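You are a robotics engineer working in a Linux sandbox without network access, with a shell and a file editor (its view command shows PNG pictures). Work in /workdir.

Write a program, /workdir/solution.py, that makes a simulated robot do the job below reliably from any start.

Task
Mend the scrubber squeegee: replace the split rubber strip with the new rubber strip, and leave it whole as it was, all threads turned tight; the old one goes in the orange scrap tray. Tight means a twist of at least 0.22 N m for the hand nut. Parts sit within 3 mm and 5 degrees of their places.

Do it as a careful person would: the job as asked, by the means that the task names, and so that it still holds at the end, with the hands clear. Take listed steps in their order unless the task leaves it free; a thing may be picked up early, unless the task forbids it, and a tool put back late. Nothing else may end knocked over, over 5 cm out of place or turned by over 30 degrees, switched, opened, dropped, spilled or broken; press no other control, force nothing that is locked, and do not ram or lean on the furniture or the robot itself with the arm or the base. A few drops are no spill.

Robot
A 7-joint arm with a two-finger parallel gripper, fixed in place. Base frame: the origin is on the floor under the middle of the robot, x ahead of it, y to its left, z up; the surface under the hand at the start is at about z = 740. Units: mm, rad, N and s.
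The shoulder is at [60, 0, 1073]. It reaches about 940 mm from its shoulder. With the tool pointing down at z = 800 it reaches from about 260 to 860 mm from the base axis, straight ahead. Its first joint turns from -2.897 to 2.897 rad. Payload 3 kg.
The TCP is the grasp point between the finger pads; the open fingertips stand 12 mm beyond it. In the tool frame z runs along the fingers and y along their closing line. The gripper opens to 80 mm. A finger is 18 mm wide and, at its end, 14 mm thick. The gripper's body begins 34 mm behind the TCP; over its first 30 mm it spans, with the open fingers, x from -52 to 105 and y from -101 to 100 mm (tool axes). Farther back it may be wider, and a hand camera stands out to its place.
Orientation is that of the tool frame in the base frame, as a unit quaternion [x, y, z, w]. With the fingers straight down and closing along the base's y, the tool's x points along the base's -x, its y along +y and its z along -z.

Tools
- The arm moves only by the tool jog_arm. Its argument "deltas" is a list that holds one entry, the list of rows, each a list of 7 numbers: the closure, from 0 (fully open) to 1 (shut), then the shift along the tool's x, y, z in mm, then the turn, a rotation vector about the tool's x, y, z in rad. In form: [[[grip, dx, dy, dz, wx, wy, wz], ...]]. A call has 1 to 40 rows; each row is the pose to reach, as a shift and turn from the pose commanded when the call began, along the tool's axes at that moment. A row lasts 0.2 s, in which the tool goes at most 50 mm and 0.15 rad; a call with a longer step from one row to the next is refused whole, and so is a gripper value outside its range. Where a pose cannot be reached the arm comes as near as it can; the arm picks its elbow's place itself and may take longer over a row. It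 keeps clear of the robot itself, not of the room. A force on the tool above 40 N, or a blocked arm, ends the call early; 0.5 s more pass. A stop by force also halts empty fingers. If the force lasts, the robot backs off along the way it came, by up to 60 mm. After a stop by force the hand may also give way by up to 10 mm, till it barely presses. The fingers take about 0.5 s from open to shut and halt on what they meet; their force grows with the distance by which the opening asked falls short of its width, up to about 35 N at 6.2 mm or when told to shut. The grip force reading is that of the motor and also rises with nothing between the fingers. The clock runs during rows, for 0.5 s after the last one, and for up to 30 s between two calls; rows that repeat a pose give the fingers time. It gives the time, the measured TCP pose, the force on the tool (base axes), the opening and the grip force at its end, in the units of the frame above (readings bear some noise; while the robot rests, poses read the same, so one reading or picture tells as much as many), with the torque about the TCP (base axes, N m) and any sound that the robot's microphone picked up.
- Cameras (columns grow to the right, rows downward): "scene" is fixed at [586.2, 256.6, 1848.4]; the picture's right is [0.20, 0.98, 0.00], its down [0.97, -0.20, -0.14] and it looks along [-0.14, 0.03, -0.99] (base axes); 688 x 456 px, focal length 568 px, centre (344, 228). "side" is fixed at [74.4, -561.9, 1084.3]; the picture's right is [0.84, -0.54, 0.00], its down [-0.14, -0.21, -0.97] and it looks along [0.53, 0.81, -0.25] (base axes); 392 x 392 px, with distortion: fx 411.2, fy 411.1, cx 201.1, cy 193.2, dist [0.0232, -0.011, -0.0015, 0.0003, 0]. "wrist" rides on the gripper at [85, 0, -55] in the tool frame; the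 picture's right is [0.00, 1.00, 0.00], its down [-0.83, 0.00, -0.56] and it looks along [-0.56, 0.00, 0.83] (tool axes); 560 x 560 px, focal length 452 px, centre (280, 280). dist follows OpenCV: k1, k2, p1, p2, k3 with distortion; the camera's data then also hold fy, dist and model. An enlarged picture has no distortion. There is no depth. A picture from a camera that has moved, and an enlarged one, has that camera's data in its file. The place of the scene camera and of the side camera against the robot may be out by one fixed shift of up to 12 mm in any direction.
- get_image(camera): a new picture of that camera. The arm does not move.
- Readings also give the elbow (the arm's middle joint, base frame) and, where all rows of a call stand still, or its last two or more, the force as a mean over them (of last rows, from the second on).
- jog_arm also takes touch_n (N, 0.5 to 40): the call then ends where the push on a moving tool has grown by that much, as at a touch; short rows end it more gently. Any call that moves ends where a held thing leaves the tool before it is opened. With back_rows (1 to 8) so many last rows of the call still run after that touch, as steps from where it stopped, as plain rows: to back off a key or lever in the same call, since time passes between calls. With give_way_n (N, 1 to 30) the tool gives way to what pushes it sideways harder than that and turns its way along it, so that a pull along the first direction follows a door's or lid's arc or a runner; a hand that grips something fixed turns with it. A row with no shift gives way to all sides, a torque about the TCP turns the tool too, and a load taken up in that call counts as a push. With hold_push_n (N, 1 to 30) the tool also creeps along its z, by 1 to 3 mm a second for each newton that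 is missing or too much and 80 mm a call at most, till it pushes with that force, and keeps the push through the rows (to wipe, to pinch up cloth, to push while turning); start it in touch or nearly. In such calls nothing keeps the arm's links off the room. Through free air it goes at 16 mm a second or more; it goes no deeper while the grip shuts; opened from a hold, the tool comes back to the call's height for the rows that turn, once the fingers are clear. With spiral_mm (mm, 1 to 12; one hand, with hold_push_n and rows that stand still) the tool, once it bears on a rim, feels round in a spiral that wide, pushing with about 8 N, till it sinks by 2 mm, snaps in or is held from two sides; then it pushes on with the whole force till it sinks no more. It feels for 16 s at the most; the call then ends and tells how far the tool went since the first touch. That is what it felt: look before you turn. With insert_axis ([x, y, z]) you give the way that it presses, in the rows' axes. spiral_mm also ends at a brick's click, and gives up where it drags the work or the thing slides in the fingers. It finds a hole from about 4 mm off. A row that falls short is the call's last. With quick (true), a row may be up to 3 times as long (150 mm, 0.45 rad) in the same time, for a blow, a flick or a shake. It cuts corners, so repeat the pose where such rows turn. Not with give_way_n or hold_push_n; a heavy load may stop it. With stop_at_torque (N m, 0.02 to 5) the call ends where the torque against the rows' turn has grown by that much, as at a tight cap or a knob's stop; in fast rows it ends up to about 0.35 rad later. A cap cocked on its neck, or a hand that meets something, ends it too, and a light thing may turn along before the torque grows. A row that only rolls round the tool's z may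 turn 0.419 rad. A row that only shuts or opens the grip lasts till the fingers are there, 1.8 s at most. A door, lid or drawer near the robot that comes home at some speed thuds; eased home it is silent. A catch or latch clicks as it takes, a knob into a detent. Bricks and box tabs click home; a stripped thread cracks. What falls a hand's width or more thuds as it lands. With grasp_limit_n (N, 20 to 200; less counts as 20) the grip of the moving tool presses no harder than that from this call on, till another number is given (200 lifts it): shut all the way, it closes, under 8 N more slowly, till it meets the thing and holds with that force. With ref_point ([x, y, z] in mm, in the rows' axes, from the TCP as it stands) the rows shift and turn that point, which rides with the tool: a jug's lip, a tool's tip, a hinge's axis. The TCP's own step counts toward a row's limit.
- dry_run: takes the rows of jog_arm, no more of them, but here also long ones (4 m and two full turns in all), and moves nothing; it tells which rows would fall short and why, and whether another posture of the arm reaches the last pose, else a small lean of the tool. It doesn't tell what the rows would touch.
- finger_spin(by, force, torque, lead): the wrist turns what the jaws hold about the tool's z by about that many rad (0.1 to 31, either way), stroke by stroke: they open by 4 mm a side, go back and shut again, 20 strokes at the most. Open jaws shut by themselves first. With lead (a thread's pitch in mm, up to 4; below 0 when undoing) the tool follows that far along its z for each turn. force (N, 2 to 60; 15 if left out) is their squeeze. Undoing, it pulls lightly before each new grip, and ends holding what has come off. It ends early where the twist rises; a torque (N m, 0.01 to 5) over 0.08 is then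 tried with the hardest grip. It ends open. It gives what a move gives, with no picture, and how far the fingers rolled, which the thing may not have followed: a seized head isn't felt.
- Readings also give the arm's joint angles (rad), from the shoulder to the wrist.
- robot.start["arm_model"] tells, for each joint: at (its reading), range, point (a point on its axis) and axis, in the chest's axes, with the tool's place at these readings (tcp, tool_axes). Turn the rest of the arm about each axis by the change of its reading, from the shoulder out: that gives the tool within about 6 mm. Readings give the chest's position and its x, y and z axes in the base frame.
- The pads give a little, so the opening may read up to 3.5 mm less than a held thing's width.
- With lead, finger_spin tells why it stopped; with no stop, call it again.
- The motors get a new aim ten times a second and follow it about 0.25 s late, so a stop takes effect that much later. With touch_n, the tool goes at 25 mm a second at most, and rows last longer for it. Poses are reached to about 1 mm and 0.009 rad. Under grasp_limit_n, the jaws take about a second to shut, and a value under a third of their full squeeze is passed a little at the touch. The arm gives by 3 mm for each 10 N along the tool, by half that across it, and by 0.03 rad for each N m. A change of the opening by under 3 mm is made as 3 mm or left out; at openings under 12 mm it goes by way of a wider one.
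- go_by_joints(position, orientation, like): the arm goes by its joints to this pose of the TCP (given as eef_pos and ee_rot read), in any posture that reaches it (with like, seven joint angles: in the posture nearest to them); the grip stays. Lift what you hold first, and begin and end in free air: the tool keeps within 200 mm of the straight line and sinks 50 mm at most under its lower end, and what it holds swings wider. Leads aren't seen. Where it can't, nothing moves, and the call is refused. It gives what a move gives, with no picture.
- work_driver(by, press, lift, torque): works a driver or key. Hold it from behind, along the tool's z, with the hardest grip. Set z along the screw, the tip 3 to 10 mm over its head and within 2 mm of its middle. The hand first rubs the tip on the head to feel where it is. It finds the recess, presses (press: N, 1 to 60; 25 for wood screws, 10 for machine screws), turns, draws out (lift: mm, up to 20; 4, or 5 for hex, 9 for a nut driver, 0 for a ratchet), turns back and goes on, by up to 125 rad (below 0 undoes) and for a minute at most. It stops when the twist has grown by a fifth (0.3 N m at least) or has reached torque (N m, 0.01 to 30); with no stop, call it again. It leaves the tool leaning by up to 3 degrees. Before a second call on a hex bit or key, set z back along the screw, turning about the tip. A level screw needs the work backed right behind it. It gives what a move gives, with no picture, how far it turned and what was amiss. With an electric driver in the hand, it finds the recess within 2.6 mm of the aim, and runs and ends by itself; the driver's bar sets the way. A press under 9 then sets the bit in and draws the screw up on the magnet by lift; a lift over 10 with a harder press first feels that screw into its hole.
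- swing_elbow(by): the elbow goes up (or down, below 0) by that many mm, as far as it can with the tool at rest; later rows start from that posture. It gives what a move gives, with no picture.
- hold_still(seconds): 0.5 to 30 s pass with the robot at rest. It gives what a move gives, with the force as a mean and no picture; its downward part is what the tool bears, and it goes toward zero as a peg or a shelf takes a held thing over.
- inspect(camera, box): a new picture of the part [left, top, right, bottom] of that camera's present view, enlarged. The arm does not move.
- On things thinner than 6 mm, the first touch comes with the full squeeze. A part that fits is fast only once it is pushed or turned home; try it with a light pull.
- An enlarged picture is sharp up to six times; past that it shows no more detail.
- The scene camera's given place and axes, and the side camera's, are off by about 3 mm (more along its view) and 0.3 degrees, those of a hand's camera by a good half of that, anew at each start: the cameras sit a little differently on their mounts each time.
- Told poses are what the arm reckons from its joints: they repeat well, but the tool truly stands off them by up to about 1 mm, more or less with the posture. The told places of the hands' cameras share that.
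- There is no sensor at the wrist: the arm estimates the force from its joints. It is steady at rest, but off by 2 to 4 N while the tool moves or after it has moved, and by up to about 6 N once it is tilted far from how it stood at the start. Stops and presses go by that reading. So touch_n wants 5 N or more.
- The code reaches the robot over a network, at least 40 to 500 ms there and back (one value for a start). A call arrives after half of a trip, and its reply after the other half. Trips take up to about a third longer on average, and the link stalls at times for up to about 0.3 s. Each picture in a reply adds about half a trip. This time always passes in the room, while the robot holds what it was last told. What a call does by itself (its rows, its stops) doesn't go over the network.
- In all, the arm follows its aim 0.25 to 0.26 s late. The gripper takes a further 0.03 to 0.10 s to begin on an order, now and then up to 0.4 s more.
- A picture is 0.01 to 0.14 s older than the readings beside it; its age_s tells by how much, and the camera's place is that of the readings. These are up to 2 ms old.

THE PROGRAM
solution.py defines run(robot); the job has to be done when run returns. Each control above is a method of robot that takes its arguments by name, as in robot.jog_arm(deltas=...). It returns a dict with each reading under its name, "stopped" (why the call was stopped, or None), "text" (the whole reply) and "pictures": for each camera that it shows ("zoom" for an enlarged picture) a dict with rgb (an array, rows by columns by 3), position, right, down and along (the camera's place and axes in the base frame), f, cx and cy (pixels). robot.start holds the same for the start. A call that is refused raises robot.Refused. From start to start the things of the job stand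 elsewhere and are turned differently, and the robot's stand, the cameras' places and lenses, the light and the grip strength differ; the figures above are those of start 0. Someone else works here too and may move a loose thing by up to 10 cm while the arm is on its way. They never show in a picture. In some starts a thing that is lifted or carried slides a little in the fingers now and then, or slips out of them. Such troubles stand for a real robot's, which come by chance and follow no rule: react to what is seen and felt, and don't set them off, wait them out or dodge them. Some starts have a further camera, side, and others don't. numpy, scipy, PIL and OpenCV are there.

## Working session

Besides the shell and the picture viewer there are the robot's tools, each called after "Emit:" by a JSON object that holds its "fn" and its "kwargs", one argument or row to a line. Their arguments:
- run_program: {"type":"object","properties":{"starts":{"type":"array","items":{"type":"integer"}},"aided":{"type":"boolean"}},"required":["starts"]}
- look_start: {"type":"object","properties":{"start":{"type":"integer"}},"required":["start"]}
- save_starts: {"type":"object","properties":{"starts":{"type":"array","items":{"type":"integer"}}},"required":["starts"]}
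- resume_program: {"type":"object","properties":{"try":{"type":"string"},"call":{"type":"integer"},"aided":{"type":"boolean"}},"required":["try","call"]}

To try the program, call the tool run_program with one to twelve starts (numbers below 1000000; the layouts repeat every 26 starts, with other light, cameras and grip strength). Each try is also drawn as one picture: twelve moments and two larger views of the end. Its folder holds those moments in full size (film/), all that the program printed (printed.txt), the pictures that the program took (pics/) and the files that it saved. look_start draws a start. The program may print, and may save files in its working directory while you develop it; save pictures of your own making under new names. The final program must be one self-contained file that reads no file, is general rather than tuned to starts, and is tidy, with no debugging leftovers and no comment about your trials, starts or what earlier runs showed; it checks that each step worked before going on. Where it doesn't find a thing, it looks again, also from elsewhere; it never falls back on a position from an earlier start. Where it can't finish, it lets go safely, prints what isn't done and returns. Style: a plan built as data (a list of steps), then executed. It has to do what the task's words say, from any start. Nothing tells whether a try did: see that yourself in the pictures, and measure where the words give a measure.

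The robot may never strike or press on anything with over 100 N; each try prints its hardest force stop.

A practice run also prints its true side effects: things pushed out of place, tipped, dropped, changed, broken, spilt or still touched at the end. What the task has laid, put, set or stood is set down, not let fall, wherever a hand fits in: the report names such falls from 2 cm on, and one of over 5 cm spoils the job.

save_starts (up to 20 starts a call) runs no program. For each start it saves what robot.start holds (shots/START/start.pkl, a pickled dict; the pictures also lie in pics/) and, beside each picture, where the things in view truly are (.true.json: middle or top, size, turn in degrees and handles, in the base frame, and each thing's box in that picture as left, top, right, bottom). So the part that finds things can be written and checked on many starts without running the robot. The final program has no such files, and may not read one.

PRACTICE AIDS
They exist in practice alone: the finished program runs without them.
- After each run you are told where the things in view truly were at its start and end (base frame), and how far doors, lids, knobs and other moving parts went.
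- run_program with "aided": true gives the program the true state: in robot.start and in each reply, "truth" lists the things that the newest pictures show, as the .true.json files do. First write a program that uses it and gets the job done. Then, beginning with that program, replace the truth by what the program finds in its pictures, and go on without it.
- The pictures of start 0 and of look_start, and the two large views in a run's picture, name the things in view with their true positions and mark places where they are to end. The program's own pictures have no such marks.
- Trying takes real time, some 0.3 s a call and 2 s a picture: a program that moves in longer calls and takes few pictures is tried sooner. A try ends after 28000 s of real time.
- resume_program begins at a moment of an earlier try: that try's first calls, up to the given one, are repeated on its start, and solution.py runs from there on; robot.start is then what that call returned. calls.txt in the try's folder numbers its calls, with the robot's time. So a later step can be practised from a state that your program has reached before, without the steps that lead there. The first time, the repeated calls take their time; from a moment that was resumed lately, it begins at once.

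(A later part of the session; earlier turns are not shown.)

```bash
cd /workdir; ls; wc -l src/*.py; cat build.sh; cat dev/tail.py
```

```text
__pycache__
build.sh
dev
pics
runs
shots
solution.py
src
start0
view
  107 src/a_head.py
  132 src/b_see.py
  176 src/c_fit.py
  170 src/d_map.py
  148 src/e_arm.py
  792 src/f_job.py
 1525 total
#!/bin/bash
cd /workdir/src
if [ "$1" = final ]; then cat a_head.py b_see.py c_fit.py d_map.py e_arm.py f_job.py | grep -v '# DEV$' > ../solution.py
else cat a_head.py b_see.py c_fit.py d_map.py e_arm.py f_job.py ../dev/tail.py > ../solution.py; fi
python -m py_compile ../solution.py && wc -l ../solution.py


# DEV tail
import traceback, builtins
np.set_printoptions(precision=2, suppress=True, linewidth=220)
_S = dict(n=0, t=0.0, seen={}, job=None)
_file = open('log.txt', 'w')
def _fmt(a):
    if isinstance(a, (float, np.floating)): return '%.2f' % a
    if isinstance(a, (list, np.ndarray)): return ' '.join(str(np.array(a)).split())
    return str(a)
def log(*a, end='\n'):
    _file.write(('[%d p%d] ' % (_S['n'], _S.get('p', 0)) if end == '\n' else '') + ' '.join(map(_fmt, a)) + end); _file.flush()
def log_trouble():
    tb = traceback.format_exc().strip().split('\n')
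    log('TROUBLE', tb[-1][:200], '<', ' '.join(l.split(', in ')[-1] for l in tb if l.strip().startswith('File')), 'match', np.array(getattr(match, 'last', 0)))
class _Proxy:
    def __init__(self, robot): self._r = robot; self.start = robot.start; self.Refused = robot.Refused
    def __getattr__(self, name):
        def call(**kw):
            job = _S['job']; inject = False
            if INJECT and name == 'jog_arm' and job and job.hold and job.arm.loaded and 'hold_push_n' not in kw and _S.get('drops', 0) < MAXDROPS:
                rows = kw['deltas'][0]; thing = job.hold.thing; rng = _S['rng']
                if _S.get('lift') is not thing:
                    _S['lift'] = thing; far = FAR[thing.name.split()[-1]]
                    _S['left'] = (rng.uniform(20, 45) if rng.random() < 0.3 else rng.uniform(45, far)) if rng.random() < INJECT.get(thing.name.split()[-1], 0) else 1e9
                way = np.cumsum(np.linalg.norm(np.diff(np.vstack([np.zeros(3), np.array(rows)[:, 1:4]]), axis=0), axis=1))
                if _S['left'] <= way[-1]:
                    k = int(np.argmax(way >= _S['left'])); w = job.arm.width; inject = True; _S['drops'] = _S.get('drops', 0) + 1
                    tail = (rows + rows[-1:] * 3)[k:k + 2]
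                    kw = dict(deltas=[(rows[:k] + [[1 - (w + 14) / 80] + r[1:] for r in tail + tail[-1:] * 2] + [[1] + tail[-1][1:]] * 4)[-40:]])
                _S['left'] -= way[-1]
            if job and not job.hold: _S['lift'] = None
            r = getattr(self._r, name)(**kw); _S['n'] += 1; _S['t'] = r.get('clock', _S['t'])
            if inject: r['stopped'] = 'INJECT'
            if r.get('stopped') and 'as much as was asked' not in r['stopped']: log('STOP', r['stopped'][:200], r.get('eef_pos'), r.get('contact_force'))
            for k in r:
                if k.startswith('out of reach') or 'sound' in k or 'heard' in k: log('KEY', k[:150], str(r[k])[:150])
            if 'pictures' in r and r['pictures']: _S['p'] = _S.get('p', 0) + 1
            if 'elbow' in r:
                e = (np.array(r['elbow']) - SHOULDER) @ frame(bearing(np.array(r['eef_pos']) - SHOULDER))
                if abs(e[1]) > _S.get('e', 30) + 25: _S['e'] = abs(e[1]); log('    elbow', e, np.array(r['joint angles']))
            job = _S['job']; held = job.hold.thing.name.split()[-1] if job and job.hold else None
            names = {}
            for t in r.get('truth') or []:
                names.setdefault(t['name'], []).append(np.r_[t.get('centre', t.get('top')), t['yaw'], t.get('tilt', 0)])
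            for nm, ps in names.items():
                old = _S['seen'].setdefault(nm, [])
                for p in ps:
                    if held and job.arm.loaded and held in nm and np.linalg.norm(p[:2] - r.get('eef_pos', job.arm.at)[:2]) < (60 if held == 'nut' else 400) and job.hold.thing.name.split()[0] in nm + ' first second':
                        if 'eef_pos' in r:
                            R = Rotation.from_quat(r['ee_rot']).as_matrix(); q = np.r_[(p[:3] - r['eef_pos']) @ R, p[4]]
                            if _S.get('q') is None or _S['q'][0] != nm or np.abs(q - _S['q'][1]).max() > 2.2: log('    T in hand', nm, q); _S['q'] = (nm, q)
                        continue
                    d = [np.linalg.norm(p[:3] - o[:3]) + (0 if 'nut' in nm else 2 * abs((p[3] - o[3] + 90) % 180 - 90)) + abs(p[4] - o[4]) for o in old]
                    if not d or min(d) > 4.5:
                        (log('    T', nm, p) if old and not ('nut' in nm and 800 < p[2] < 806) else None); old.append(p)
                        if 'nut' not in nm: del old[:-1]
            return r
        return call
_run, _init = run, Job.__init__
def _i(self, robot): _init(self, robot); _S['job'] = self
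Job.__init__ = _i
INJECT, SEED, MAXDROPS = dict(bar=0.7, strip=0.4), 0, 5
FAR = dict(bar=450, strip=650, nut=450)
def run(robot):
    _S['rng'] = np.random.default_rng(int(abs(robot.start['pictures']['scene']['position'][0]) * 1000) + SEED)
    try: _run(_Proxy(robot))
    except Exception: log(traceback.format_exc()); raise
    log('END')
```

```bash
cd /workdir; cat src/a_head.py src/d_map.py
```

```text
"""Replace the split rubber strip of a scrubber squeegee with the new one.

Units are mm, rad and N, in the robot's base frame. Each long thing has axes of its own: u along it
(its yaw) and v across it, towards the squeegee's back. Its place is the middle of the line through
its two holes, on its top face.
"""
from collections import namedtuple
from contextlib import suppress
from itertools import product

import cv2
import numpy as np
from scipy.ndimage import gaussian_filter1d
from scipy.optimize import least_squares
from scipy.spatial.transform import Rotation

Pose = namedtuple("Pose", "at yaw")
Patch = namedtuple("Patch", "colours sign z u0 u1 v0 v1")
Flat = namedtuple("Flat", "name colours front back thick seat worn", defaults=[0.0])
Nut = namedtuple("Nut", "name colours u thick")
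Hold = namedtuple("Hold", "thing offset axes")
Step = namedtuple("Step", "name action args")

Z = np.array([0.0, 0.0, 1.0])
FLAT = np.array([1.0, 1.0, 0.0])
SHOULDER = np.array([60.0, 0.0, 1073.0])
TABLE_Z, REST_Z, TRAY_FLOOR_Z, TRAY_RIM_Z, BEAM_Z, STUD_Z = 740.0, 754.0, 744.0, 770.0, 776.0, 802.0
HALF_LENGTH, STUD_U, HOLE_RADIUS = 160.0, 100.0, 3.9
NUT_SEAT_Z, NUT_FREE_Z, THREAD_PITCH = 808.0, 814.0, 1.0

GREY, RED, YELLOW, ORANGE, BROWN, DARK = range(6)
PALETTE = {(0.0, 0.0): GREY, (1.05, 0.22): RED, (0.41, 0.18): BROWN,
           (0.21, 0.95): YELLOW, (0.23, 1.5): YELLOW, (0.56, 0.54): ORANGE, (0.64, 0.95): ORANGE, (0.76, 1.5): ORANGE}

OLD = Flat("split strip", (BROWN,), -30.0, 15.0, 5.0, BEAM_Z, worn=4.9)
NEW = Flat("new strip", (RED,), -30.0, 15.0, 5.0, BEAM_Z)
BAR = Flat("clamp bar", (DARK,), -12.0, 12.0, 10.0, BEAM_Z + 5.0)
NUTS = (Nut("first hand nut", (YELLOW,), STUD_U, 17.0), Nut("second hand nut", (YELLOW,), -STUD_U, 17.0))
TRAY = Flat("scrap tray", (ORANGE,), -55.0, 55.0, 30.0, TABLE_Z)


class Trouble(Exception):
    """A step did not go as it should."""


class Unseen(Trouble):
    """A picture does not show what it should."""


class Missing(Unseen):
    """A thing is not there at all."""


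# ---------------------------------------------------------------- geometry

def wrap(angle):
    return (angle + np.pi) % (2 * np.pi) - np.pi


def axes(yaw):
    c, s = np.cos(yaw), np.sin(yaw)
    return np.stack([c, s, 0 * c], -1), np.stack([-s, c, 0 * c], -1)


def bearing(vector):
    return np.arctan2(vector[..., 1], vector[..., 0])


def level(point, z):
    return point * FLAT + z * Z


def gap(a, b):
    return np.linalg.norm((a - b) * FLAT, axis=-1)


def spot(pose, along, across=0.0, z=None):
    u, v = axes(pose.yaw)
    point = pose.at + along * u + across * v
    return point if z is None else level(point, z)


def frame(yaw, pitch=0.0):
    return Rotation.from_euler("ZY", [yaw, pitch]).as_matrix()


def middle(flat):
    return (flat.front + flat.back) / 2


def extent(thing):
    """Half the length of a thing, and its front and back across it."""
    if thing in NUTS:
        return 15.0, -15.0, 15.0
    return 180.0 if thing is TRAY else HALF_LENGTH, thing.front, thing.back


def breadth(thing):
    _, front, back = extent(thing)
    return back - front


def corners(pose, box, margin=0.0):
    u, front, back = np.add(box, [margin, -margin, margin])
    return np.array([spot(pose, *corner) for corner in ((-u, front), (u, front), (u, back), (-u, back))])



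# ---------------------------------------------------------------- room on the table

WRIST_REACH, ROLL_MIDDLE, BASE_RADIUS = 708.0, 1.25 * np.pi, 110.0
SQUEEGEE_BOX = (HALF_LENGTH, -30.0, 58.0)
SQUEEGEE_PARTS = ((HALF_LENGTH, -30.0, 15.0), (78.0, 15.0, 58.0))
REST_PARTS = ((0.0, (125.0, -17.0, 2.0)), (-125.0, (10.0, -43.0, 28.0)), (125.0, (10.0, -43.0, 28.0)))
HAND = np.array([[0, -60, 52], [0, -30, 52], [0, 0, 52], [0, 30, 52], [0, 60, 52], [40, 0, 45], [70, 0, 42]], float)
DRAGS = np.array([(0, 0), *((0, v) for v in (-55, -35, -20, 20, 35, 55)), *((u, 0) for u in (-100, -60, 60, 100))], float)


def disc(size):
    return cv2.getStructuringElement(cv2.MORPH_ELLIPSE, (size, size))


def discs_at(discs, at, yaw):
    """Middles of discs given as (u, v, radius), for many places and yaws at once."""
    u, v = axes(yaw)
    return at[..., None, :] + discs[:, :1] * u[..., None, :] + discs[:, 1:2] * v[..., None, :]


def body_discs(thing, lead=0.0):
    """Discs that cover a thing, from a point this far ahead of its middle."""
    if thing in NUTS:
        return np.array([[0.0, 0.0, 20.0]])
    return np.array([[u - lead, 0, breadth(thing) / 2 + 3] for u in np.linspace(10 - HALF_LENGTH, HALF_LENGTH - 10, 13)])


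def finger_discs(opening, radius):
    return np.array([[0, side * (opening / 2 + 7), radius] for side in (-1, 1)])


def load_discs(thing, lead):
    """Discs that cover a thing, gripped this far ahead of its middle, and the open fingers beside it."""
    return np.vstack([body_discs(thing, lead), finger_discs(breadth(thing) + 20, 13)])


def wrist_distance(at, pointing=-Z):
    """How far the wrist is from the shoulder with the tool at a place and pointing some way."""
    flange = at - 207 * pointing - SHOULDER
    along = (flange * pointing).sum(-1)
    return np.hypot(along, np.sqrt((flange ** 2).sum(-1) - along ** 2) - 88)


def within_reach(at):
    while wrist_distance(at) > WRIST_REACH:
        at = at - 5 * axes(bearing(at - SHOULDER))[0]
    return at


def roll_middle(at):
    """The tool's heading at which its last joint is in the middle of its range."""
    return bearing(at - SHOULDER) + ROLL_MIDDLE


def unwrap(heading, at):
    return roll_middle(at) + wrap(heading - roll_middle(at))


def shortfall(have, want):
    return np.maximum(want - have, 0) ** 2


class Table:
    """Clear top, edges and tall things of the table, from a scene view. Beyond its ends there may be walls."""
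    CELL, HALF = 4.0, 220

    def __init__(self, view, squeegee, low_things):
        self.pose = Pose(level(squeegee.at, TABLE_Z), squeegee.yaw)
        logs = np.log(cv2.GaussianBlur(view.rgb, (0, 0), 1.3) + 4)
        slope = np.hypot(*(cv2.Scharr(logs, -1, *order, scale=1 / 32) for order in ((1, 0), (0, 1)))).max(-1)
        plain = view.from_above((slope < 0.026).astype(np.float32), self.pose, self.HALF, self.CELL) > 0.9
        chroma = cv2.blur(np.diff(view.from_above(logs, self.pose, self.HALF, self.CELL)), (3, 3))
        beside = self.cover([(squeegee, SQUEEGEE_BOX)], 45) & plain
        plain &= np.linalg.norm(chroma - np.median(chroma[beside], axis=0), axis=-1) < 0.08
        _, regions = cv2.connectedComponents(cv2.morphologyEx(plain.astype(np.uint8), cv2.MORPH_OPEN, disc(7)), connectivity=4)
        clear = np.isin(regions, np.flatnonzero(np.bincount(regions[beside])[1:] > 20) + 1)
        low = self.cover([(squeegee, SQUEEGEE_BOX), *low_things], 35)
        top = np.zeros(clear.shape, np.uint8)
        cv2.fillConvexPoly(top, cv2.convexHull(cv2.findNonZero((clear | self.cover(low_things, 0)).astype(np.uint8))), 1)
        tall = cv2.morphologyEx((~clear & ~low).astype(np.uint8), cv2.MORPH_OPEN, disc(9))
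        tall[:self.HALF] = 0
        tall[np.maximum.accumulate((top | self.cover(low_things, 70))[::-1])[::-1] == 0] = 1
        cv2.circle(tall, self.cells(SHOULDER).tolist(), int(BASE_RADIUS / self.CELL), 1, -1)
        self.clear, self.top, self.headroom = (self.distances(mask) for mask in (clear, top, tall == 0))
        self.berth = self.distances(~self.cover([(squeegee, SQUEEGEE_BOX)], 0))

    def cells(self, points):
        local = np.stack([(points - self.pose.at) @ axis for axis in axes(self.pose.yaw)], -1)
        return np.clip(np.rint(local / self.CELL) + self.HALF, 0, 2 * self.HALF).astype(np.int32)

    def cover(self, boxes, margin):
        mask = np.zeros((2 * self.HALF + 1,) * 2, np.uint8)
        for pose, box in boxes:
            cv2.fillConvexPoly(mask, self.cells(corners(pose, box, margin)), 1)
        return mask > 0

    def distances(self, mask):
        """The distance to a mask's border: above 0 inside it, below 0 outside."""
        inside, outside = (cv2.distanceTransform(m.astype(np.uint8), cv2.DIST_L2, 5) for m in (mask > 0, mask == 0))
        return self.CELL * (inside - outside)

    def obstacles(self, boxes, squeegee, tray):
        """Distances from some low things, and from the squeegee and the tray's walls, where the fingers flare."""
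        walls = self.cover([(tray, extent(TRAY))], 6) & ~self.cover([(tray, extent(TRAY))], -10)
        return self.distances(~(self.cover(boxes, -2) | self.cover([(squeegee, box) for box in SQUEEGEE_PARTS], 6) | walls))

    def clearances(self, field, discs, at, yaw):
        cells = self.cells(discs_at(discs, at, yaw))
        return field[cells[..., 1], cells[..., 0]] - discs[:, 2]

    def room(self, field, discs, at, yaw):
        return self.clearances(field, discs, at, yaw).min(-1)

    def drag_cost(self, field, flat, pose, shift):
        """Grows where a shift pushes a flat part into things or towards the table's edge."""
        way = spot(pose, 0, middle(flat)) + np.outer(np.linspace(0, 1, 5), shift)
        discs, yaws = body_discs(flat), np.full(len(way), pose.yaw)
        rooms = self.clearances(field, discs, way, yaws)
        return (0.3 * np.linalg.norm(shift) + shortfall(rooms, np.minimum(rooms[0], -5) - 4).sum()
                + shortfall(self.room(self.top, discs, way, yaws)[-1], 0))

    def hand_cost(self, at, yaw, posts=()):
        """Grows where the hand, pointing down, nears tall things, posts or the ends of the arm's reach."""
        cost = shortfall(self.room(self.headroom, HAND, at, yaw), 15)
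        middles = discs_at(HAND, at, yaw)
        for post in posts:
            cost = cost + 12 * shortfall((gap(middles, post) - HAND[:, 2]).min(-1), 12)
        cost = cost + 3 * shortfall(WRIST_REACH - wrist_distance(at), 5) + shortfall(gap(at, SHOULDER), 300)
        return cost + 3000 * shortfall(np.pi - np.abs(wrap(yaw - roll_middle(at))), 1.0)

    def free_spot(self, thing, lead, source, posts, taken=()):
        """The best place and heading for the hand to set a thing down: clear of the squeegee and of the table's edge."""
        discs, (berth, verge) = load_discs(thing, lead), (55, 75) if thing in NUTS else (100, 50)
        grid = 12.0 * np.mgrid[-45:46, -30:26].reshape(2, -1).T
        places = level(self.pose.at + grid @ np.array(axes(self.pose.yaw)), TABLE_Z + 15)
        places = places[self.room(self.clear, np.zeros((1, 3)), places, np.zeros(len(places))) > 20]
        best = (np.inf, None)
        for turn in np.radians(np.arange(-180, 180, 10)):
            yaws = np.full(len(places), source.yaw + turn)
            room = self.room(self.clear, discs, places, yaws)
            for point in taken:
                room = np.minimum(room, (gap(discs_at(discs, places, yaws), point) - discs[:, 2] - 25).min(-1))
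            headroom = np.minimum(*(self.room(self.headroom, discs, places + share * (source.at - places), yaws - share * turn) for share in (0, 0.5)))
            cost = (4 * shortfall(room, 12) + shortfall(headroom, 20) + 0.2 * shortfall(self.room(self.top, discs, places, yaws), verge)
                    + self.hand_cost(places, yaws, posts) + 0.5 * shortfall(WRIST_REACH - wrist_distance(places), 45)
                    + 0.06 * shortfall(self.room(self.berth, discs[:-2], places, yaws), berth)
                    + gap(places, source.at) + 60 * abs(turn))
            cost[room < 0] = np.inf
            if len(cost) and cost.min() < best[0]:
                best = (cost.min(), Pose(places[cost.argmin()], source.yaw + turn))
        Table.last = best[0]  # DEV
        if best[0] > 6000:
            raise Trouble("there is no free spot on the table")
        return best[1]

    def half_way(self, discs, start, end):
        """A pose between two of the hand that keeps a carried thing over the table and off tall things."""
        first, last = unwrap(start.yaw, start.at), unwrap(end.yaw, end.at)
        grid = np.mgrid[-6:7, -6:7, 0:5].reshape(3, -1).T
        vias = (start.at + end.at) / 2 + 25.0 * grid * FLAT
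        yaws = first + (last - first) * grid[:, 2] / 4
        cost = gap(vias, start.at) + gap(vias, end.at) + 0.1 * gap(vias, (start.at + end.at) / 2) + 10 * np.abs(grid[:, 2] - 2)
        for at, yaw in ((start.at, first), (end.at, last)):
            for share in np.linspace(0.125, 1, 8):
                places, headings = at + share * (vias - at), yaw + share * (yaws - yaw)
                cost += 0.1 * (self.hand_cost(places, headings) + shortfall(self.room(self.headroom, discs, places, headings), 35))
                cost += 0.01 * shortfall(self.room(self.top, discs, places, headings), 10)
        return Pose(vias[cost.argmin()], yaws[cost.argmin()])
```

```bash
cd /workdir; cat src/e_arm.py
```

```text
# ---------------------------------------------------------------- the arm

FINE_SHIFT, FINE_TURN = 1.0, 0.009
HOME_RADIUS, HOME_Z = 350.0, 1050.0
NUT_OPENING, LOWEST_ON_STUD = 47.0, NUT_SEAT_Z - 1.0


def upright(heading):
    """The tool's axes with the fingers pointing down and its x along a heading."""
    return frame(heading) * [1, -1, -1]


def heading_of(turn):
    return np.arctan2(turn[1, 0] + turn[0, 1], turn[0, 0] - turn[1, 1])


def rotation(vector):
    return Rotation.from_rotvec(vector).as_matrix()


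def rotation_vector(turn):
    return Rotation.from_matrix(turn).as_rotvec()


class Arm:
    """Moves of the tool to poses in the base frame. The aim is the pose last commanded."""

    def __init__(self, robot):
        self.robot, self.reading, self.closure = robot, robot.start, 0.0
        self.aim_at, self.aim_axes = self.at, self.axes
        self.loaded = False

    @property
    def at(self):
        return np.array(self.reading["eef_pos"], float)

    @property
    def axes(self):
        return Rotation.from_quat(self.reading["ee_rot"]).as_matrix()

    @property
    def width(self):
        return self.reading["grip_width"]

    @property
    def twist(self):
        return self.reading["ft_torque"][2]

    def jog(self, rows, **options):
        """Run rows; True where they ended early by feel, as the options ask for."""
        rows = np.array(rows, float)
        self.reading, self.closure = self.robot.jog_arm(deltas=[rows.tolist()], **options), rows[-1, 0]
        stopped, short = self.reading["stopped"], any(key.startswith("out of reach") for key in self.reading)
        aim_at, aim_axes = self.aim_at + self.aim_axes @ rows[-1, 1:4], self.aim_axes @ rotation(rows[-1, 4:])
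        shift, turn = self.at - aim_at, rotation_vector(self.axes @ aim_axes.T)
        trust = 1.0 if stopped or short else 0.25
        self.aim_at = aim_at + shift * np.where(np.abs(shift) > 1.1 * FINE_SHIFT, 1.0, trust)
        self.aim_axes = rotation(turn * np.where(np.abs(turn) > FINE_TURN, 1.0, trust)) @ aim_axes
        if self.loaded and self.width < 15:
            self.loaded = False
            raise Trouble("the part slipped out of the fingers")
        if short:
            raise Trouble("a pose is out of reach")
        if stopped and not options:
            raise Trouble(stopped)
        return bool(stopped)

    def raise_elbow(self):
        """Bring the elbow back over the line from the shoulder to the tool, if it has swung aside."""
        aside = (np.array(self.reading["elbow"]) - SHOULDER) @ axes(bearing(self.at - SHOULDER))[1]
        if abs(aside) > 90:
            self.reading = self.robot.swing_elbow(by=200)
            log("    elbow raised", aside, np.array(self.reading["joint angles"]), self.at - self.aim_at, self.reading["text"][:150].replace("\n", " "))  # DEV

    def go(self, at, turn=None, pace=None, **options):
        """Go straight to a pose, turning the way round that the wrist allows; True where a touch ended it."""
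        turn = self.aim_axes if turn is None else turn
        pace = pace or (25.0 if self.loaded else 45.0)
        ends = []
        for place, tool in ((self.aim_at, self.aim_axes), (at, turn)):
            heading = unwrap(heading_of(tool), place)
            ends.append(np.r_[place, heading, rotation_vector(upright(heading).T @ tool)])
        way = ends[1] - ends[0]
        count = int(max(np.linalg.norm(way[:3]) / pace, np.linalg.norm(way[3:]) / 0.11)) + 1
        poses = np.linspace(*ends, count + 1)[1:]
        for part in np.array_split(poses, (count + 39) // 40):
            self.raise_elbow()
            rows = [[self.closure, *(pose[:3] - self.aim_at) @ self.aim_axes,
                     *rotation_vector(self.aim_axes.T @ upright(pose[3]) @ rotation(pose[4:]))] for pose in part]
            if self.jog(rows, **options):
                return True
        return False

    def sweep(self, azimuth, heading):
        """Go by the joints, elbow up, to a pose high over the table's edge in some direction from the shoulder."""
        at = level(SHOULDER + HOME_RADIUS * axes(azimuth)[0], HOME_Z)
        posture = [azimuth, -0.5, 0.0, 2.65, 0.0, 1.0, azimuth + np.pi - unwrap(heading, at)]
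        self.reading = self.robot.go_by_joints(position=at.tolist(), like=[float(angle) for angle in posture],
                                               orientation=Rotation.from_matrix(upright(heading)).as_quat().tolist())
        self.aim_at, self.aim_axes = self.at, self.axes
        if self.reading["stopped"]:
            raise Trouble(self.reading["stopped"])

    def feel(self, rise, touch=7.0):
        """Go slowly up, or down below 0, till a touch; tell how far short of the whole way it stopped."""
        goal = self.aim_at + rise * Z
        return abs(self.at[2] - goal[2]) if self.go(goal, pace=2.0, touch_n=touch) else 0.0

    def press(self, depth):
        """Go slowly down, pushing on past a light catch; tell how far short of the whole way it stopped."""
        short = self.feel(-depth, touch=6)
        return self.feel(-short, touch=11) if short else 0.0

    def feel_round(self):
        """Feel for a hole in a small spiral, and push in."""
        self.jog([[self.closure, 0, 0, 0, 0, 0, 0]] * 3, hold_push_n=9, spiral_mm=4)

    def drag(self, shift):
        """Press lightly on what the fingertips touch, and take it along."""
        shares = np.r_[0, 0, np.linspace(0, 1, int(np.linalg.norm(shift) / 3) + 2)]
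        self.jog([[self.closure, *share * shift @ self.aim_axes, 0, 0, 0] for share in shares], hold_push_n=5)

    def open(self, width):
        self.loaded = False
        self.jog([[1 - min(width, 80) / 80, 0, 0, 0, 0, 0, 0]])

    def shut(self, least, most):
        opening = 80 * (1 - self.closure)
        self.jog([[1, 0, 0, 0, 0, 0, 0]])
        width = self.width
        if not least < width < most:
            self.open(opening)
            raise Trouble(f"the fingers shut to {width} mm, which is not the part's width")

    def screw(self, angle):
        """Turn a nut in the grip, following its thread; above 0 tightens."""
        count = int(abs(angle) / 0.4) + 1
        shares = [*np.arange(1, count + 1) / count, 1.0]
        sink = min(THREAD_PITCH * angle / (2 * np.pi), self.aim_at[2] - LOWEST_ON_STUD)
        shut = [[1, 0, 0, 0, 0, 0, 0]] if self.closure < 1 else []
        self.jog(shut + [[1, 0, 0, share * sink, 0, 0, share * angle] for share in shares])

    def swing(self, angle):
        """Let go of a nut and turn round it."""
        count = int(abs(angle) / 0.4) + 1
        self.jog([[1 - NUT_OPENING / 80, 0, 0, 0, 0, 0, share * angle] for share in [*np.arange(count + 1) / count, 1.0]])
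```

```bash
cd /workdir; sed -n 1,420p src/f_job.py
```

```text
# ---------------------------------------------------------------- the job

CRUISE_Z = 840.0
LEAD, NUT_GRIP_DEPTH, FINGERTIP = 40.0, 4.0, 12.0
GRIP_HEIGHT = {OLD: -1.0, NEW: -1.0, BAR: 2.7}
TIGHT_TWIST = 0.3


def handy(lead, lean):
    """Whether a flat part can be laid on the studs with a grip this far ahead of its middle and leaning so much."""
    return LEAD - 12 < lead < LEAD + 35 and lean < 0.11


def opening_for(flat):
    return breadth(flat) + 9.0


def flat_grips(flat, at, turn, doubt=0.0):
    """Tool poses in reach for gripping a flat part, which may lie lower by some doubt, each with a cost."""
    for lead, pitch, roll in product([LEAD, 30, 55, 70, 90, *range(-140, 141, 20)], range(0, 21, 5), range(-10, 11, 5)):
        place = at + turn @ [lead, middle(flat), GRIP_HEIGHT[flat]]
        place[2] = max(place[2] - doubt, TABLE_Z + FINGERTIP + 1.1 + 0.15 * pitch + 0.8 * abs(roll))
        tool = upright(bearing(turn[:, 0])) @ rotation(np.radians([roll, -pitch, 0]))
        if wrist_distance(place, tool[:, 2]) <= WRIST_REACH:
            cost = abs(lead - LEAD) + 6 * max(abs(lead) - 90, 0) + 6 * pitch + 12 * abs(roll)
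            yield place, tool, cost + (0 if handy(lead, np.radians(pitch + 2 * abs(roll))) else 100)


def on_stud(top):
    """The tool's place for turning a nut on its stud, with the fingertips clear of the bar."""
    return level(top, max(top[2] - NUT_GRIP_DEPTH, LOWEST_ON_STUD))


def nut_grips(top, heading, slant=0.0):
    """Tool poses for gripping a nut, each with a cost: best at the given heading, the more so if it slants that way."""
    for turn in np.radians(np.arange(-180, 180, 15)):
        yield top - NUT_GRIP_DEPTH * Z, upright(heading + turn), 30 * abs(turn) + 200 * slant * np.sin(turn) ** 2


def lies_in(tray, pose):
    return (np.abs((corners(pose, extent(OLD)) - tray.at) @ frame(tray.yaw))[:, :2] <= [180, 55]).all()


class Job:
    """What is known about the things, and the actions that the plan is made of."""

    def __init__(self, robot):
        self.robot, self.arm = robot, Arm(robot)
        self.mount, self.scene_shift = np.zeros(6), np.zeros(3)
        self.mounted, self.loose, self.dropped, self.hold = [OLD, BAR, *NUTS], {}, set(), None
        self.squeegee = self.table = None
        self.homes, self.tried = {}, []

    def note(self, thing, pose=None, dropped=False, mounted=False):
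        """Record a thing as loose at a pose (dropped: it may lie anyhow), as mounted, or as neither."""
        self.mounted = [part for part in self.mounted if part is not thing] + [thing] * mounted
        self.dropped = self.dropped - {thing} | set([thing] * dropped)
        self.loose.pop(thing, None)
        if pose:
            self.loose[thing] = pose

    # ------------------------------------------------------------ looking

    def look(self):
        return View(self.robot.get_image(camera="wrist")["pictures"]["wrist"], self.mount, on_hand=True)

    def scene(self):
        view = View(self.robot.get_image(camera="scene")["pictures"]["scene"])
        view.at = view.at + self.scene_shift
        return view

    def lookouts(self):
        """Directions for the arm, those first in which it hides least of the table from the scene camera."""
        view = View(self.robot.start["pictures"]["scene"])
        work = view.on_plane(view.centre, TABLE_Z)
        ahead = bearing(work - SHOULDER)
        zone = np.array([work + 400 * side * axes(ahead)[1] - back * axes(ahead)[0] for side in np.linspace(-1, 1, 9) for back in (0, 200)])

        def hiding(azimuth):
            hand = level(SHOULDER + HOME_RADIUS * axes(azimuth)[0], HOME_Z)
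            shadows = view.on_plane(view.project(hand + np.outer([0, 120, 300], Z)), TABLE_Z)
            return shortfall(gap(shadows[:, None], zone).min(), 260) + 2000 * abs(azimuth - ahead)

        return sorted(set(np.clip(ahead + np.array([-1.3, -0.9, -0.45, 0.0, 0.45, 0.9, 1.3]), -1.9, 1.9)), key=hiding)

    def scenes(self):
        """Scene views with the arm out of the way in one direction after another."""
        arm = self.arm
        if arm.at[2] < HOME_Z - 100:
            with suppress(Trouble):
                arm.go(level(arm.aim_at, max(arm.aim_at[2], CRUISE_Z + 50)))
            with suppress(self.robot.Refused):
                arm.sweep(bearing(arm.at - SHOULDER), roll_middle(arm.at))
        for lookout in self.lookouts()[:4]:
            with suppress(self.robot.Refused):
                arm.sweep(lookout, lookout + ROLL_MIDDLE)
            yield self.scene()

    def survey(self):
        """Find everything afresh; what stays unseen is looked for by the hand camera where it was last."""
        views, found = [], set() if OLD in [*self.mounted, *self.loose] else {TRAY}
        for view in self.scenes():
            if self.table is None and not self.find_first(view):
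                continue
            views.append(view)
            found |= {thing for thing in self.loose if thing not in found and self.find_again(thing, view)}
            if found >= set(self.loose):
                break
        if not views:
            raise Unseen("the squeegee, the new strip and the tray are not all to be seen")
        hidden = views[0].shadow(corners(pose, extent(thing), 5) for thing, pose in self.loose.items())
        pose, score = locate(views[0], squeegee_model(self.layers), self.squeegee, 130, 0.7, hidden)
        log("  survey squeegee", pose.at, np.degrees(pose.yaw), score)  # DEV
        if score > 0.6:
            self.squeegee = pose
        self.table = Table(views[0], self.squeegee, [(pose, extent(thing)) for thing, pose in self.loose.items()])

    def find_first(self, view):
        self.squeegee, score = locate(view, squeegee_model(self.layers), Pose(view.on_plane(view.centre, TABLE_Z), 0.0), 400, np.pi)
        for thing, top in ((NEW, REST_Z + NEW.thick), (TRAY, TRAY_RIM_Z)):
            near = Pose(level(self.squeegee.at, top), self.squeegee.yaw - np.pi / 2)
            self.loose[thing], fit = locate(view, model_of(thing, top), near, 650, np.pi / 2)
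            score = min(score, fit - 0.1)
        return score > 0.6

    def find_again(self, thing, view):
        """Look for a loose thing near its last place, then all over the table."""
        others = [self.place_of(nut) for nut in NUTS if thing in NUTS and nut is not thing]
        for reach, swing, least in ((12, 0.05, 0.8), (130, 0.7, 0.55), (450, np.pi / 2, 0.7)):
            pose = self.loose[thing]
            pose, score = locate(view, model_of(thing, pose.at[2]), pose, reach, 0 if thing in NUTS else swing, self.lookalike(thing, view), others)
            log("  survey" if score > least else "  unseen", thing.name, pose.at, np.degrees(pose.yaw), score)  # DEV
            if score > least:
                self.loose[thing] = pose
                return True
        return False

    def lookalike(self, thing, view):
        """Where a view shows the squeegee, which is as dark as the bar; a bar that fell may well lie on it."""
        outlines = [corners(Pose(level(self.squeegee.at, z), self.squeegee.yaw), (HALF_LENGTH, v, 45.0), 2)
                    for z, v in ((TABLE_Z, -32.0), (BEAM_Z, -15.0))]
        return view.shadow([np.vstack(outlines)] if thing is BAR and thing not in self.dropped else [])

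    @property
    def layers(self):
        return [part for part in self.mounted if part not in NUTS]

    @property
    def studs(self):
        return [spot(self.squeegee, u, 0, STUD_Z) for u in (-STUD_U, STUD_U)]

    @property
    def posts(self):
        """Points of the squeegee which the hand has to keep off when it is low: the studs, and the bar on them."""
        bar = [spot(self.squeegee, u, v) for u, v in product(np.linspace(-150, 150, 7), (-16, 16))]
        return bar if BAR in self.mounted else self.studs

    def place_of(self, nut):
        return self.loose[nut].at if nut in self.loose else spot(self.squeegee, nut.u, 0, NUT_SEAT_Z)

    def on_rest(self, thing):
        return thing is NEW and thing not in self.dropped and self.loose[NEW].at[2] > REST_Z

    def seat(self, flat):
        return Pose(level(self.squeegee.at, flat.seat + flat.thick), self.squeegee.yaw)

    def is_seated(self, flat, at, turn):
        """Whether a flat part lies in line with the studs and so low that they must go through its holes."""
        seat = self.seat(flat)
        return all((np.abs((at + u * turn[:, 0] - seat.at) @ frame(seat.yaw)) < [STUD_U + 30, 5, 3]).all() for u in (0, STUD_U))

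    def find_near(self, thing, guess, view, hidden=None):
        """A thing's pose in a view of the hand camera, by its colour."""
        pose, score = locate(view, model_of(thing, guess.at[2]), guess, 60, 0 if thing in NUTS else 0.3, hidden)
        log("  near", thing.name, pose.at, np.degrees(pose.yaw), score)  # DEV
        if score < (0.35 if thing in self.dropped and thing not in NUTS else 0.55):
            raise Missing(f"the {thing.name} is not where it was")
        return pose

    def look_from(self, point, heading, back, above):
        self.travel(within_reach(point - back * axes(heading)[0] + above * Z), upright(heading))
        return self.look()

    def find_nut(self, nut, heading):
        """The middle of a nut's top from two looks, which leave the hand over it."""
        top = self.place_of(nut)
        self.dropped |= {nut} & set(self.loose)
        high = self.look_from(top, heading, 50, 85)
        first = see_nut(high, self.find_near(nut, Pose(top, 0.0), high).at)
        low = self.look_from(first, heading, 0, 25)
        top = cross_rays([(high, first), (low, see_nut(low, first, 9.0))])
        log("  nut", first, top)  # DEV
        if nut in self.loose and gap(top, spot(self.squeegee, nut.u)) < 6 and NUT_SEAT_Z - 2 < top[2] < NUT_FREE_Z + 2:
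            self.note(nut, mounted=True)
        elif nut in self.loose:
            raised = bool(top[2] > TABLE_Z + nut.thick + 2.5)
            top[2] = top[2] if raised else TABLE_Z + nut.thick
            self.note(nut, Pose(top, heading), dropped=raised)
        return top

    def find_fallen(self, nut, heading):
        """The middle of a nut that may lie anyhow and the mouth of its hole, from two looks."""
        near = level(self.place_of(nut), BEAM_Z)
        views = [self.look_from(level(near, CRUISE_Z), heading, back, 30) for back in (40, -35)]
        centre, mouth = (cross_rays(zip(views, points)) for points in zip(*(see_knob(view, near) for view in views)))
        log("  dropped nut", centre, mouth - centre)  # DEV
        if not TABLE_Z < centre[2] < NUT_FREE_Z:
            raise Unseen(f"the look at the {nut.name} makes no sense")
        return centre, mouth

    def find_flat(self, flat):
        """Place and axes of a loose flat part, which may lie raised, aslant or upside down, from two looks."""
        pose, fell = self.loose[flat], flat in self.dropped
        high = self.look_from(spot(pose, 110), pose.yaw, 0, 150)
        self.loose[flat] = pose = self.find_near(flat, pose, high, self.lookalike(flat, high))
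        at, turn = pose.at, frame(pose.yaw)
        if fell:
            at, turn = see_edges(high, flat, at, turn, 7.0)
            log("  rough", at, np.degrees([bearing(turn[:, 0]), turn[2, 0]]), np.ravel(see_edges.last))  # DEV
        place, tool, _ = self.clearest(flat, flat_grips(flat, at, turn))
        self.travel(level(place, max(place[2] + 50, CRUISE_Z if fell else 0)), tool)
        low = self.look()
        at, turn = see_edges(low, flat, at, turn)
        try:
            at = see_hole(low, flat, at, turn)
        except Unseen:
            if not fell:
                raise
            with suppress(Unseen):
                at, turn = see_flipped(low, flat, at, turn)
        log("  flat", at, np.degrees([bearing(turn[:, 0]), turn[2, 0]]), np.ravel(see_edges.last))  # DEV
        if not TABLE_Z - 4 < at[2] - flat.thick < STUD_Z + 8 or abs(turn[2, 0]) > 0.35:
            raise Unseen(f"the look at the {flat.name} makes no sense")
        lowest = TABLE_Z + flat.thick
        raised = bool((fell or pose.at[2] > lowest) and at[2] + HALF_LENGTH * abs(turn[2, 0]) > lowest + 4)
        if not raised:
            at, turn = level(at, lowest), frame(bearing(turn[:, 0]))
        if self.is_seated(flat, at, turn):
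            self.note(flat, mounted=True)
        else:
            self.note(flat, Pose(at, bearing(turn[:, 0])), dropped=fell and raised)
        if raised and not fell:
            self.homes[flat] = self.loose[flat]
        return at, turn

    def find_stud(self, u, view):
        return see_stud(view, spot(self.squeegee, u, 0, STUD_Z), BEAM_Z + sum(part.thick for part in self.layers))

    def find_studs(self, back, across):
        """Measure the squeegee's pose by its studs, with the hand about this far behind and beside each."""
        for behind in (back, back + 15, back - 15):
            views = []
            for u in (-STUD_U, STUD_U):
                self.travel(spot(self.squeegee, u - behind, across, CRUISE_Z - 10), self.tool_for(self.squeegee)[1])
                views.append(self.look())
            with suppress(Unseen):
                tops = [self.find_stud(u, view) for u, view in zip((-STUD_U, STUD_U), views)]
                log("  studs", tops, gap(*tops))  # DEV
                if abs(gap(*tops) - 2 * STUD_U) < 1.3:
                    self.squeegee = Pose(level(np.mean(tops, axis=0), TABLE_Z), bearing(tops[1] - tops[0]))
                    return
        raise Unseen("the studs are not where they should be")

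    def see_held(self):
        """Measure how the held thing sits in the fingers, where it may have slid; tell its place and axes."""
        view, (thing, offset, turn) = self.look(), self.hold
        at, turn = view.tool_at + view.tool_axes @ offset, view.tool_axes @ turn
        if thing in NUTS:
            at = see_nut(view, at + (2 - offset[2]) * view.tool_axes[:, 2], 11.0, view.tool_axes.T[1:])
        else:
            at, turn = see_edges(view, thing, at, turn, 6.0)
            at = see_hole(view, thing, at, turn)
        self.hold = self.hold._replace(offset=(at - view.tool_at) @ view.tool_axes, axes=view.tool_axes.T @ turn)
        log("  held", thing.name, self.hold.offset, np.degrees(rotation_vector(self.hold.axes @ upright(0))))  # DEV
        return at, turn

    def nut_top(self, swing):
        """The middle of the top of the nut between the fingers, seen before and after a swing round it."""
        sightings = []
        for angle in (0.0, swing):
            if angle:
                self.arm.swing(angle)
            view = self.look()
            sightings.append((view, see_nut(view, view.tool_at + NUT_GRIP_DEPTH * Z, 7.0, view.tool_axes.T[1:])))
        log("  nut top", cross_rays(sightings), self.arm.at)  # DEV
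        return cross_rays(sightings)

    # ------------------------------------------------------------ moving and handling

    def tool_for(self, pose):
        """The tool's pose that brings the held thing, level, to a pose."""
        if self.hold is None:
            return pose.at, upright(pose.yaw)
        turn = frame(pose.yaw) @ self.hold.axes.T
        return pose.at - turn @ self.hold.offset, turn

    @property
    def lead(self):
        """How far ahead of the held thing's middle the fingers are."""
        return -self.hold.offset @ self.hold.axes[:, 0]

    @property
    def lean(self):
        """How far the tool leans when the held thing is level."""
        return np.linalg.norm(self.hold.axes[:2, 2])

    def travel(self, at, turn):
        """Go to a pose of the tool: straight if it is near, else up, across the table and down."""
        arm = self.arm
        if arm.at[2] > HOME_Z - 20:
            arm.sweep(bearing(at - SHOULDER), heading_of(turn))
        start, end = Pose(arm.aim_at, heading_of(arm.aim_axes)), Pose(at, heading_of(turn))
        if gap(start.at, at) > 60 or abs(wrap(end.yaw - start.yaw)) > 0.3:
            heights = np.maximum([start.at[2], at[2]], CRUISE_Z)
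            if start.at[2] < heights[0] - 12:
                arm.go(level(start.at, heights[0]))
            if gap(start.at, at) > 220 or self.hold and abs(wrap(end.yaw - start.yaw)) > 2:
                via = self.table.half_way(load_discs(self.hold.thing, self.lead) if self.hold else HAND, start, end)
                arm.go(level(via.at, heights.mean()), frame(via.yaw - end.yaw) @ turn)
            if at[2] < heights[1] - 12:
                arm.go(level(at, heights[1]), turn)
        arm.go(at, turn)

    def obstacles(self, thing):
        boxes = [(pose, extent(other)) for other, pose in self.loose.items() if other not in (thing, TRAY)]
        rest = self.homes.get(NEW)
        if rest and rest.at[2] > REST_Z:
            boxes += [(Pose(spot(rest, u), rest.yaw), box) for u, box in REST_PARTS]
        return self.table.obstacles(boxes, self.squeegee, self.loose[TRAY])

    def clearest(self, thing, grips, opening=0.0, shift=0.0):
        """The best of some grips and its cost. With an opening, the room for fingers and hand counts, after some shift."""
        grips = list(grips)
        if not grips:
            raise Trouble(f"the {thing.name} is out of reach")
        places, tools, costs = (np.array(part) for part in zip(*grips))
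        places, headings = places + shift, np.array([heading_of(tool) for tool in tools])
        if opening:
            room = self.table.room(self.obstacles(thing), finger_discs(opening, 9), places, headings)
            costs = costs + 4 * np.minimum(shortfall(room, 4), 150)
            if not self.on_rest(thing):
                posts = self.posts if places[:, 2].min() < BEAM_Z else ()
                costs = costs + np.minimum(0.3 * self.table.hand_cost(places, headings, posts), 4000)
            for grip in self.tried:
                costs = costs + 1000 * (gap(places, grip.at) + 30 * np.abs(np.sin(headings - grip.yaw)) < 18)
        return places[costs.argmin()], tools[costs.argmin()], costs.min()

    def drag(self, flat, shift):
        """Press the shut fingertips on a loose flat part and take it along by a shift, if the hand has room for it."""
        arm, pose = self.arm, self.loose[flat]
        along, turns = np.mgrid[-80:81:10, 0:4].reshape(2, -1)
        places, headings = spot(pose, along[:, None], middle(flat), BEAM_Z), pose.yaw + turns * np.pi / 2
        costs = np.abs(along) + sum(self.table.hand_cost(places + share * shift, headings, self.posts) for share in np.linspace(0, 1, 4))
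        place, heading = places[costs.argmin()], headings[costs.argmin()]
        log("  press", shift @ frame(pose.yaw), along[costs.argmin()], turns[costs.argmin()], costs.min())  # DEV
        if costs.min() > 4000:
            return
        self.travel(level(place, CRUISE_Z + 5), upright(heading))
        arm.open(0)
        arm.feel(TABLE_Z + FINGERTIP + 1 - arm.aim_at[2], touch=6)
        touched, (u, v, _) = arm.at[2] - FINGERTIP, (place - self.squeegee.at) @ frame(self.squeegee.yaw)
        on_squeegee = abs(u) < HALF_LENGTH and -20 < v < 60 and touched < flat.seat + flat.thick + 3
        log("  touched", touched, u, v)  # DEV
        if touched > TABLE_Z + 2.5 and not on_squeegee:
            arm.drag(shift)
            self.note(flat, Pose(level(pose.at + shift, TABLE_Z + flat.thick), pose.yaw), dropped=True)
        arm.go(level(arm.aim_at, CRUISE_Z))
        arm.open(80)
        self.tried = []

    def way_out(self, flat):
        """The shift that gives the fingers room beside a loose flat part; none if they have it."""
        pose, field = self.loose[flat], self.obstacles(flat)
        grips, shifts = list(flat_grips(flat, pose.at, frame(pose.yaw))), DRAGS @ np.array(axes(pose.yaw))
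        costs = [self.clearest(flat, grips, opening_for(flat), shift)[2] + self.table.drag_cost(field, flat, pose, shift) for shift in shifts]
        costs[0] += 1000 if len(self.tried) > 1 else -250
        log("  drag costs", np.round(costs))  # DEV
        return shifts[np.argmin(costs)]

    def way_down(self, flat):
        """The shift across a flat part that brings it down where it stands on edge or leans: away from the squeegee."""
        pose, field = self.loose[flat], self.obstacles(flat)
        return min((side * axes(pose.yaw)[1] for side in (-45, 45)),
                   key=lambda shift: 0.1 * self.table.drag_cost(field, flat, pose, shift) - 10 * gap(pose.at + shift, spot(self.squeegee, 0, 10)))

    def find_free(self, flat):
        """Place and axes of a loose flat part, once it lies on its face with room for the fingers beside it."""
        for count in range(5):
            try:
                at, turn = self.find_flat(flat)
            except Unseen as unseen:
                log("  awry", unseen)  # DEV
                if isinstance(unseen, Missing) or flat not in self.dropped:
                    raise
                if count % 2:
                    self.drag(flat, self.way_down(flat))
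                continue
            if flat in self.mounted or self.on_rest(flat) or at[2] > TRAY_RIM_Z - 5 or not (shift := self.way_out(flat)).any():
                return at, turn
            self.drag(flat, shift)
        return self.find_flat(flat)

    def lower_onto(self, top_z, at, turn, opening):
        """Bring the open fingers down round a thing whose top is at some height."""
        self.tried.append(Pose(at, heading_of(turn)))
        self.arm.open(opening)
        self.travel(at + 25 * Z, turn)
        if self.arm.feel(at[2] - self.arm.aim_at[2]) > max(2.5, top_z - at[2] + FINGERTIP - 5):
            raise Trouble("the fingers came down on something")

    def take(self, thing, at, turn):
        """Lift the thing in the grip, which has this place and these axes, clear of what it lay on."""
        arm, tool_at = self.arm, self.arm.at
        if thing in NUTS and thing not in self.dropped:
            view = self.look()
            at, tool_at = see_nut(view, at), view.tool_at
        self.hold = Hold(thing, (at - tool_at) @ arm.axes, arm.axes.T @ turn)
        arm.loaded, tried, self.tried = True, self.tried, []
```

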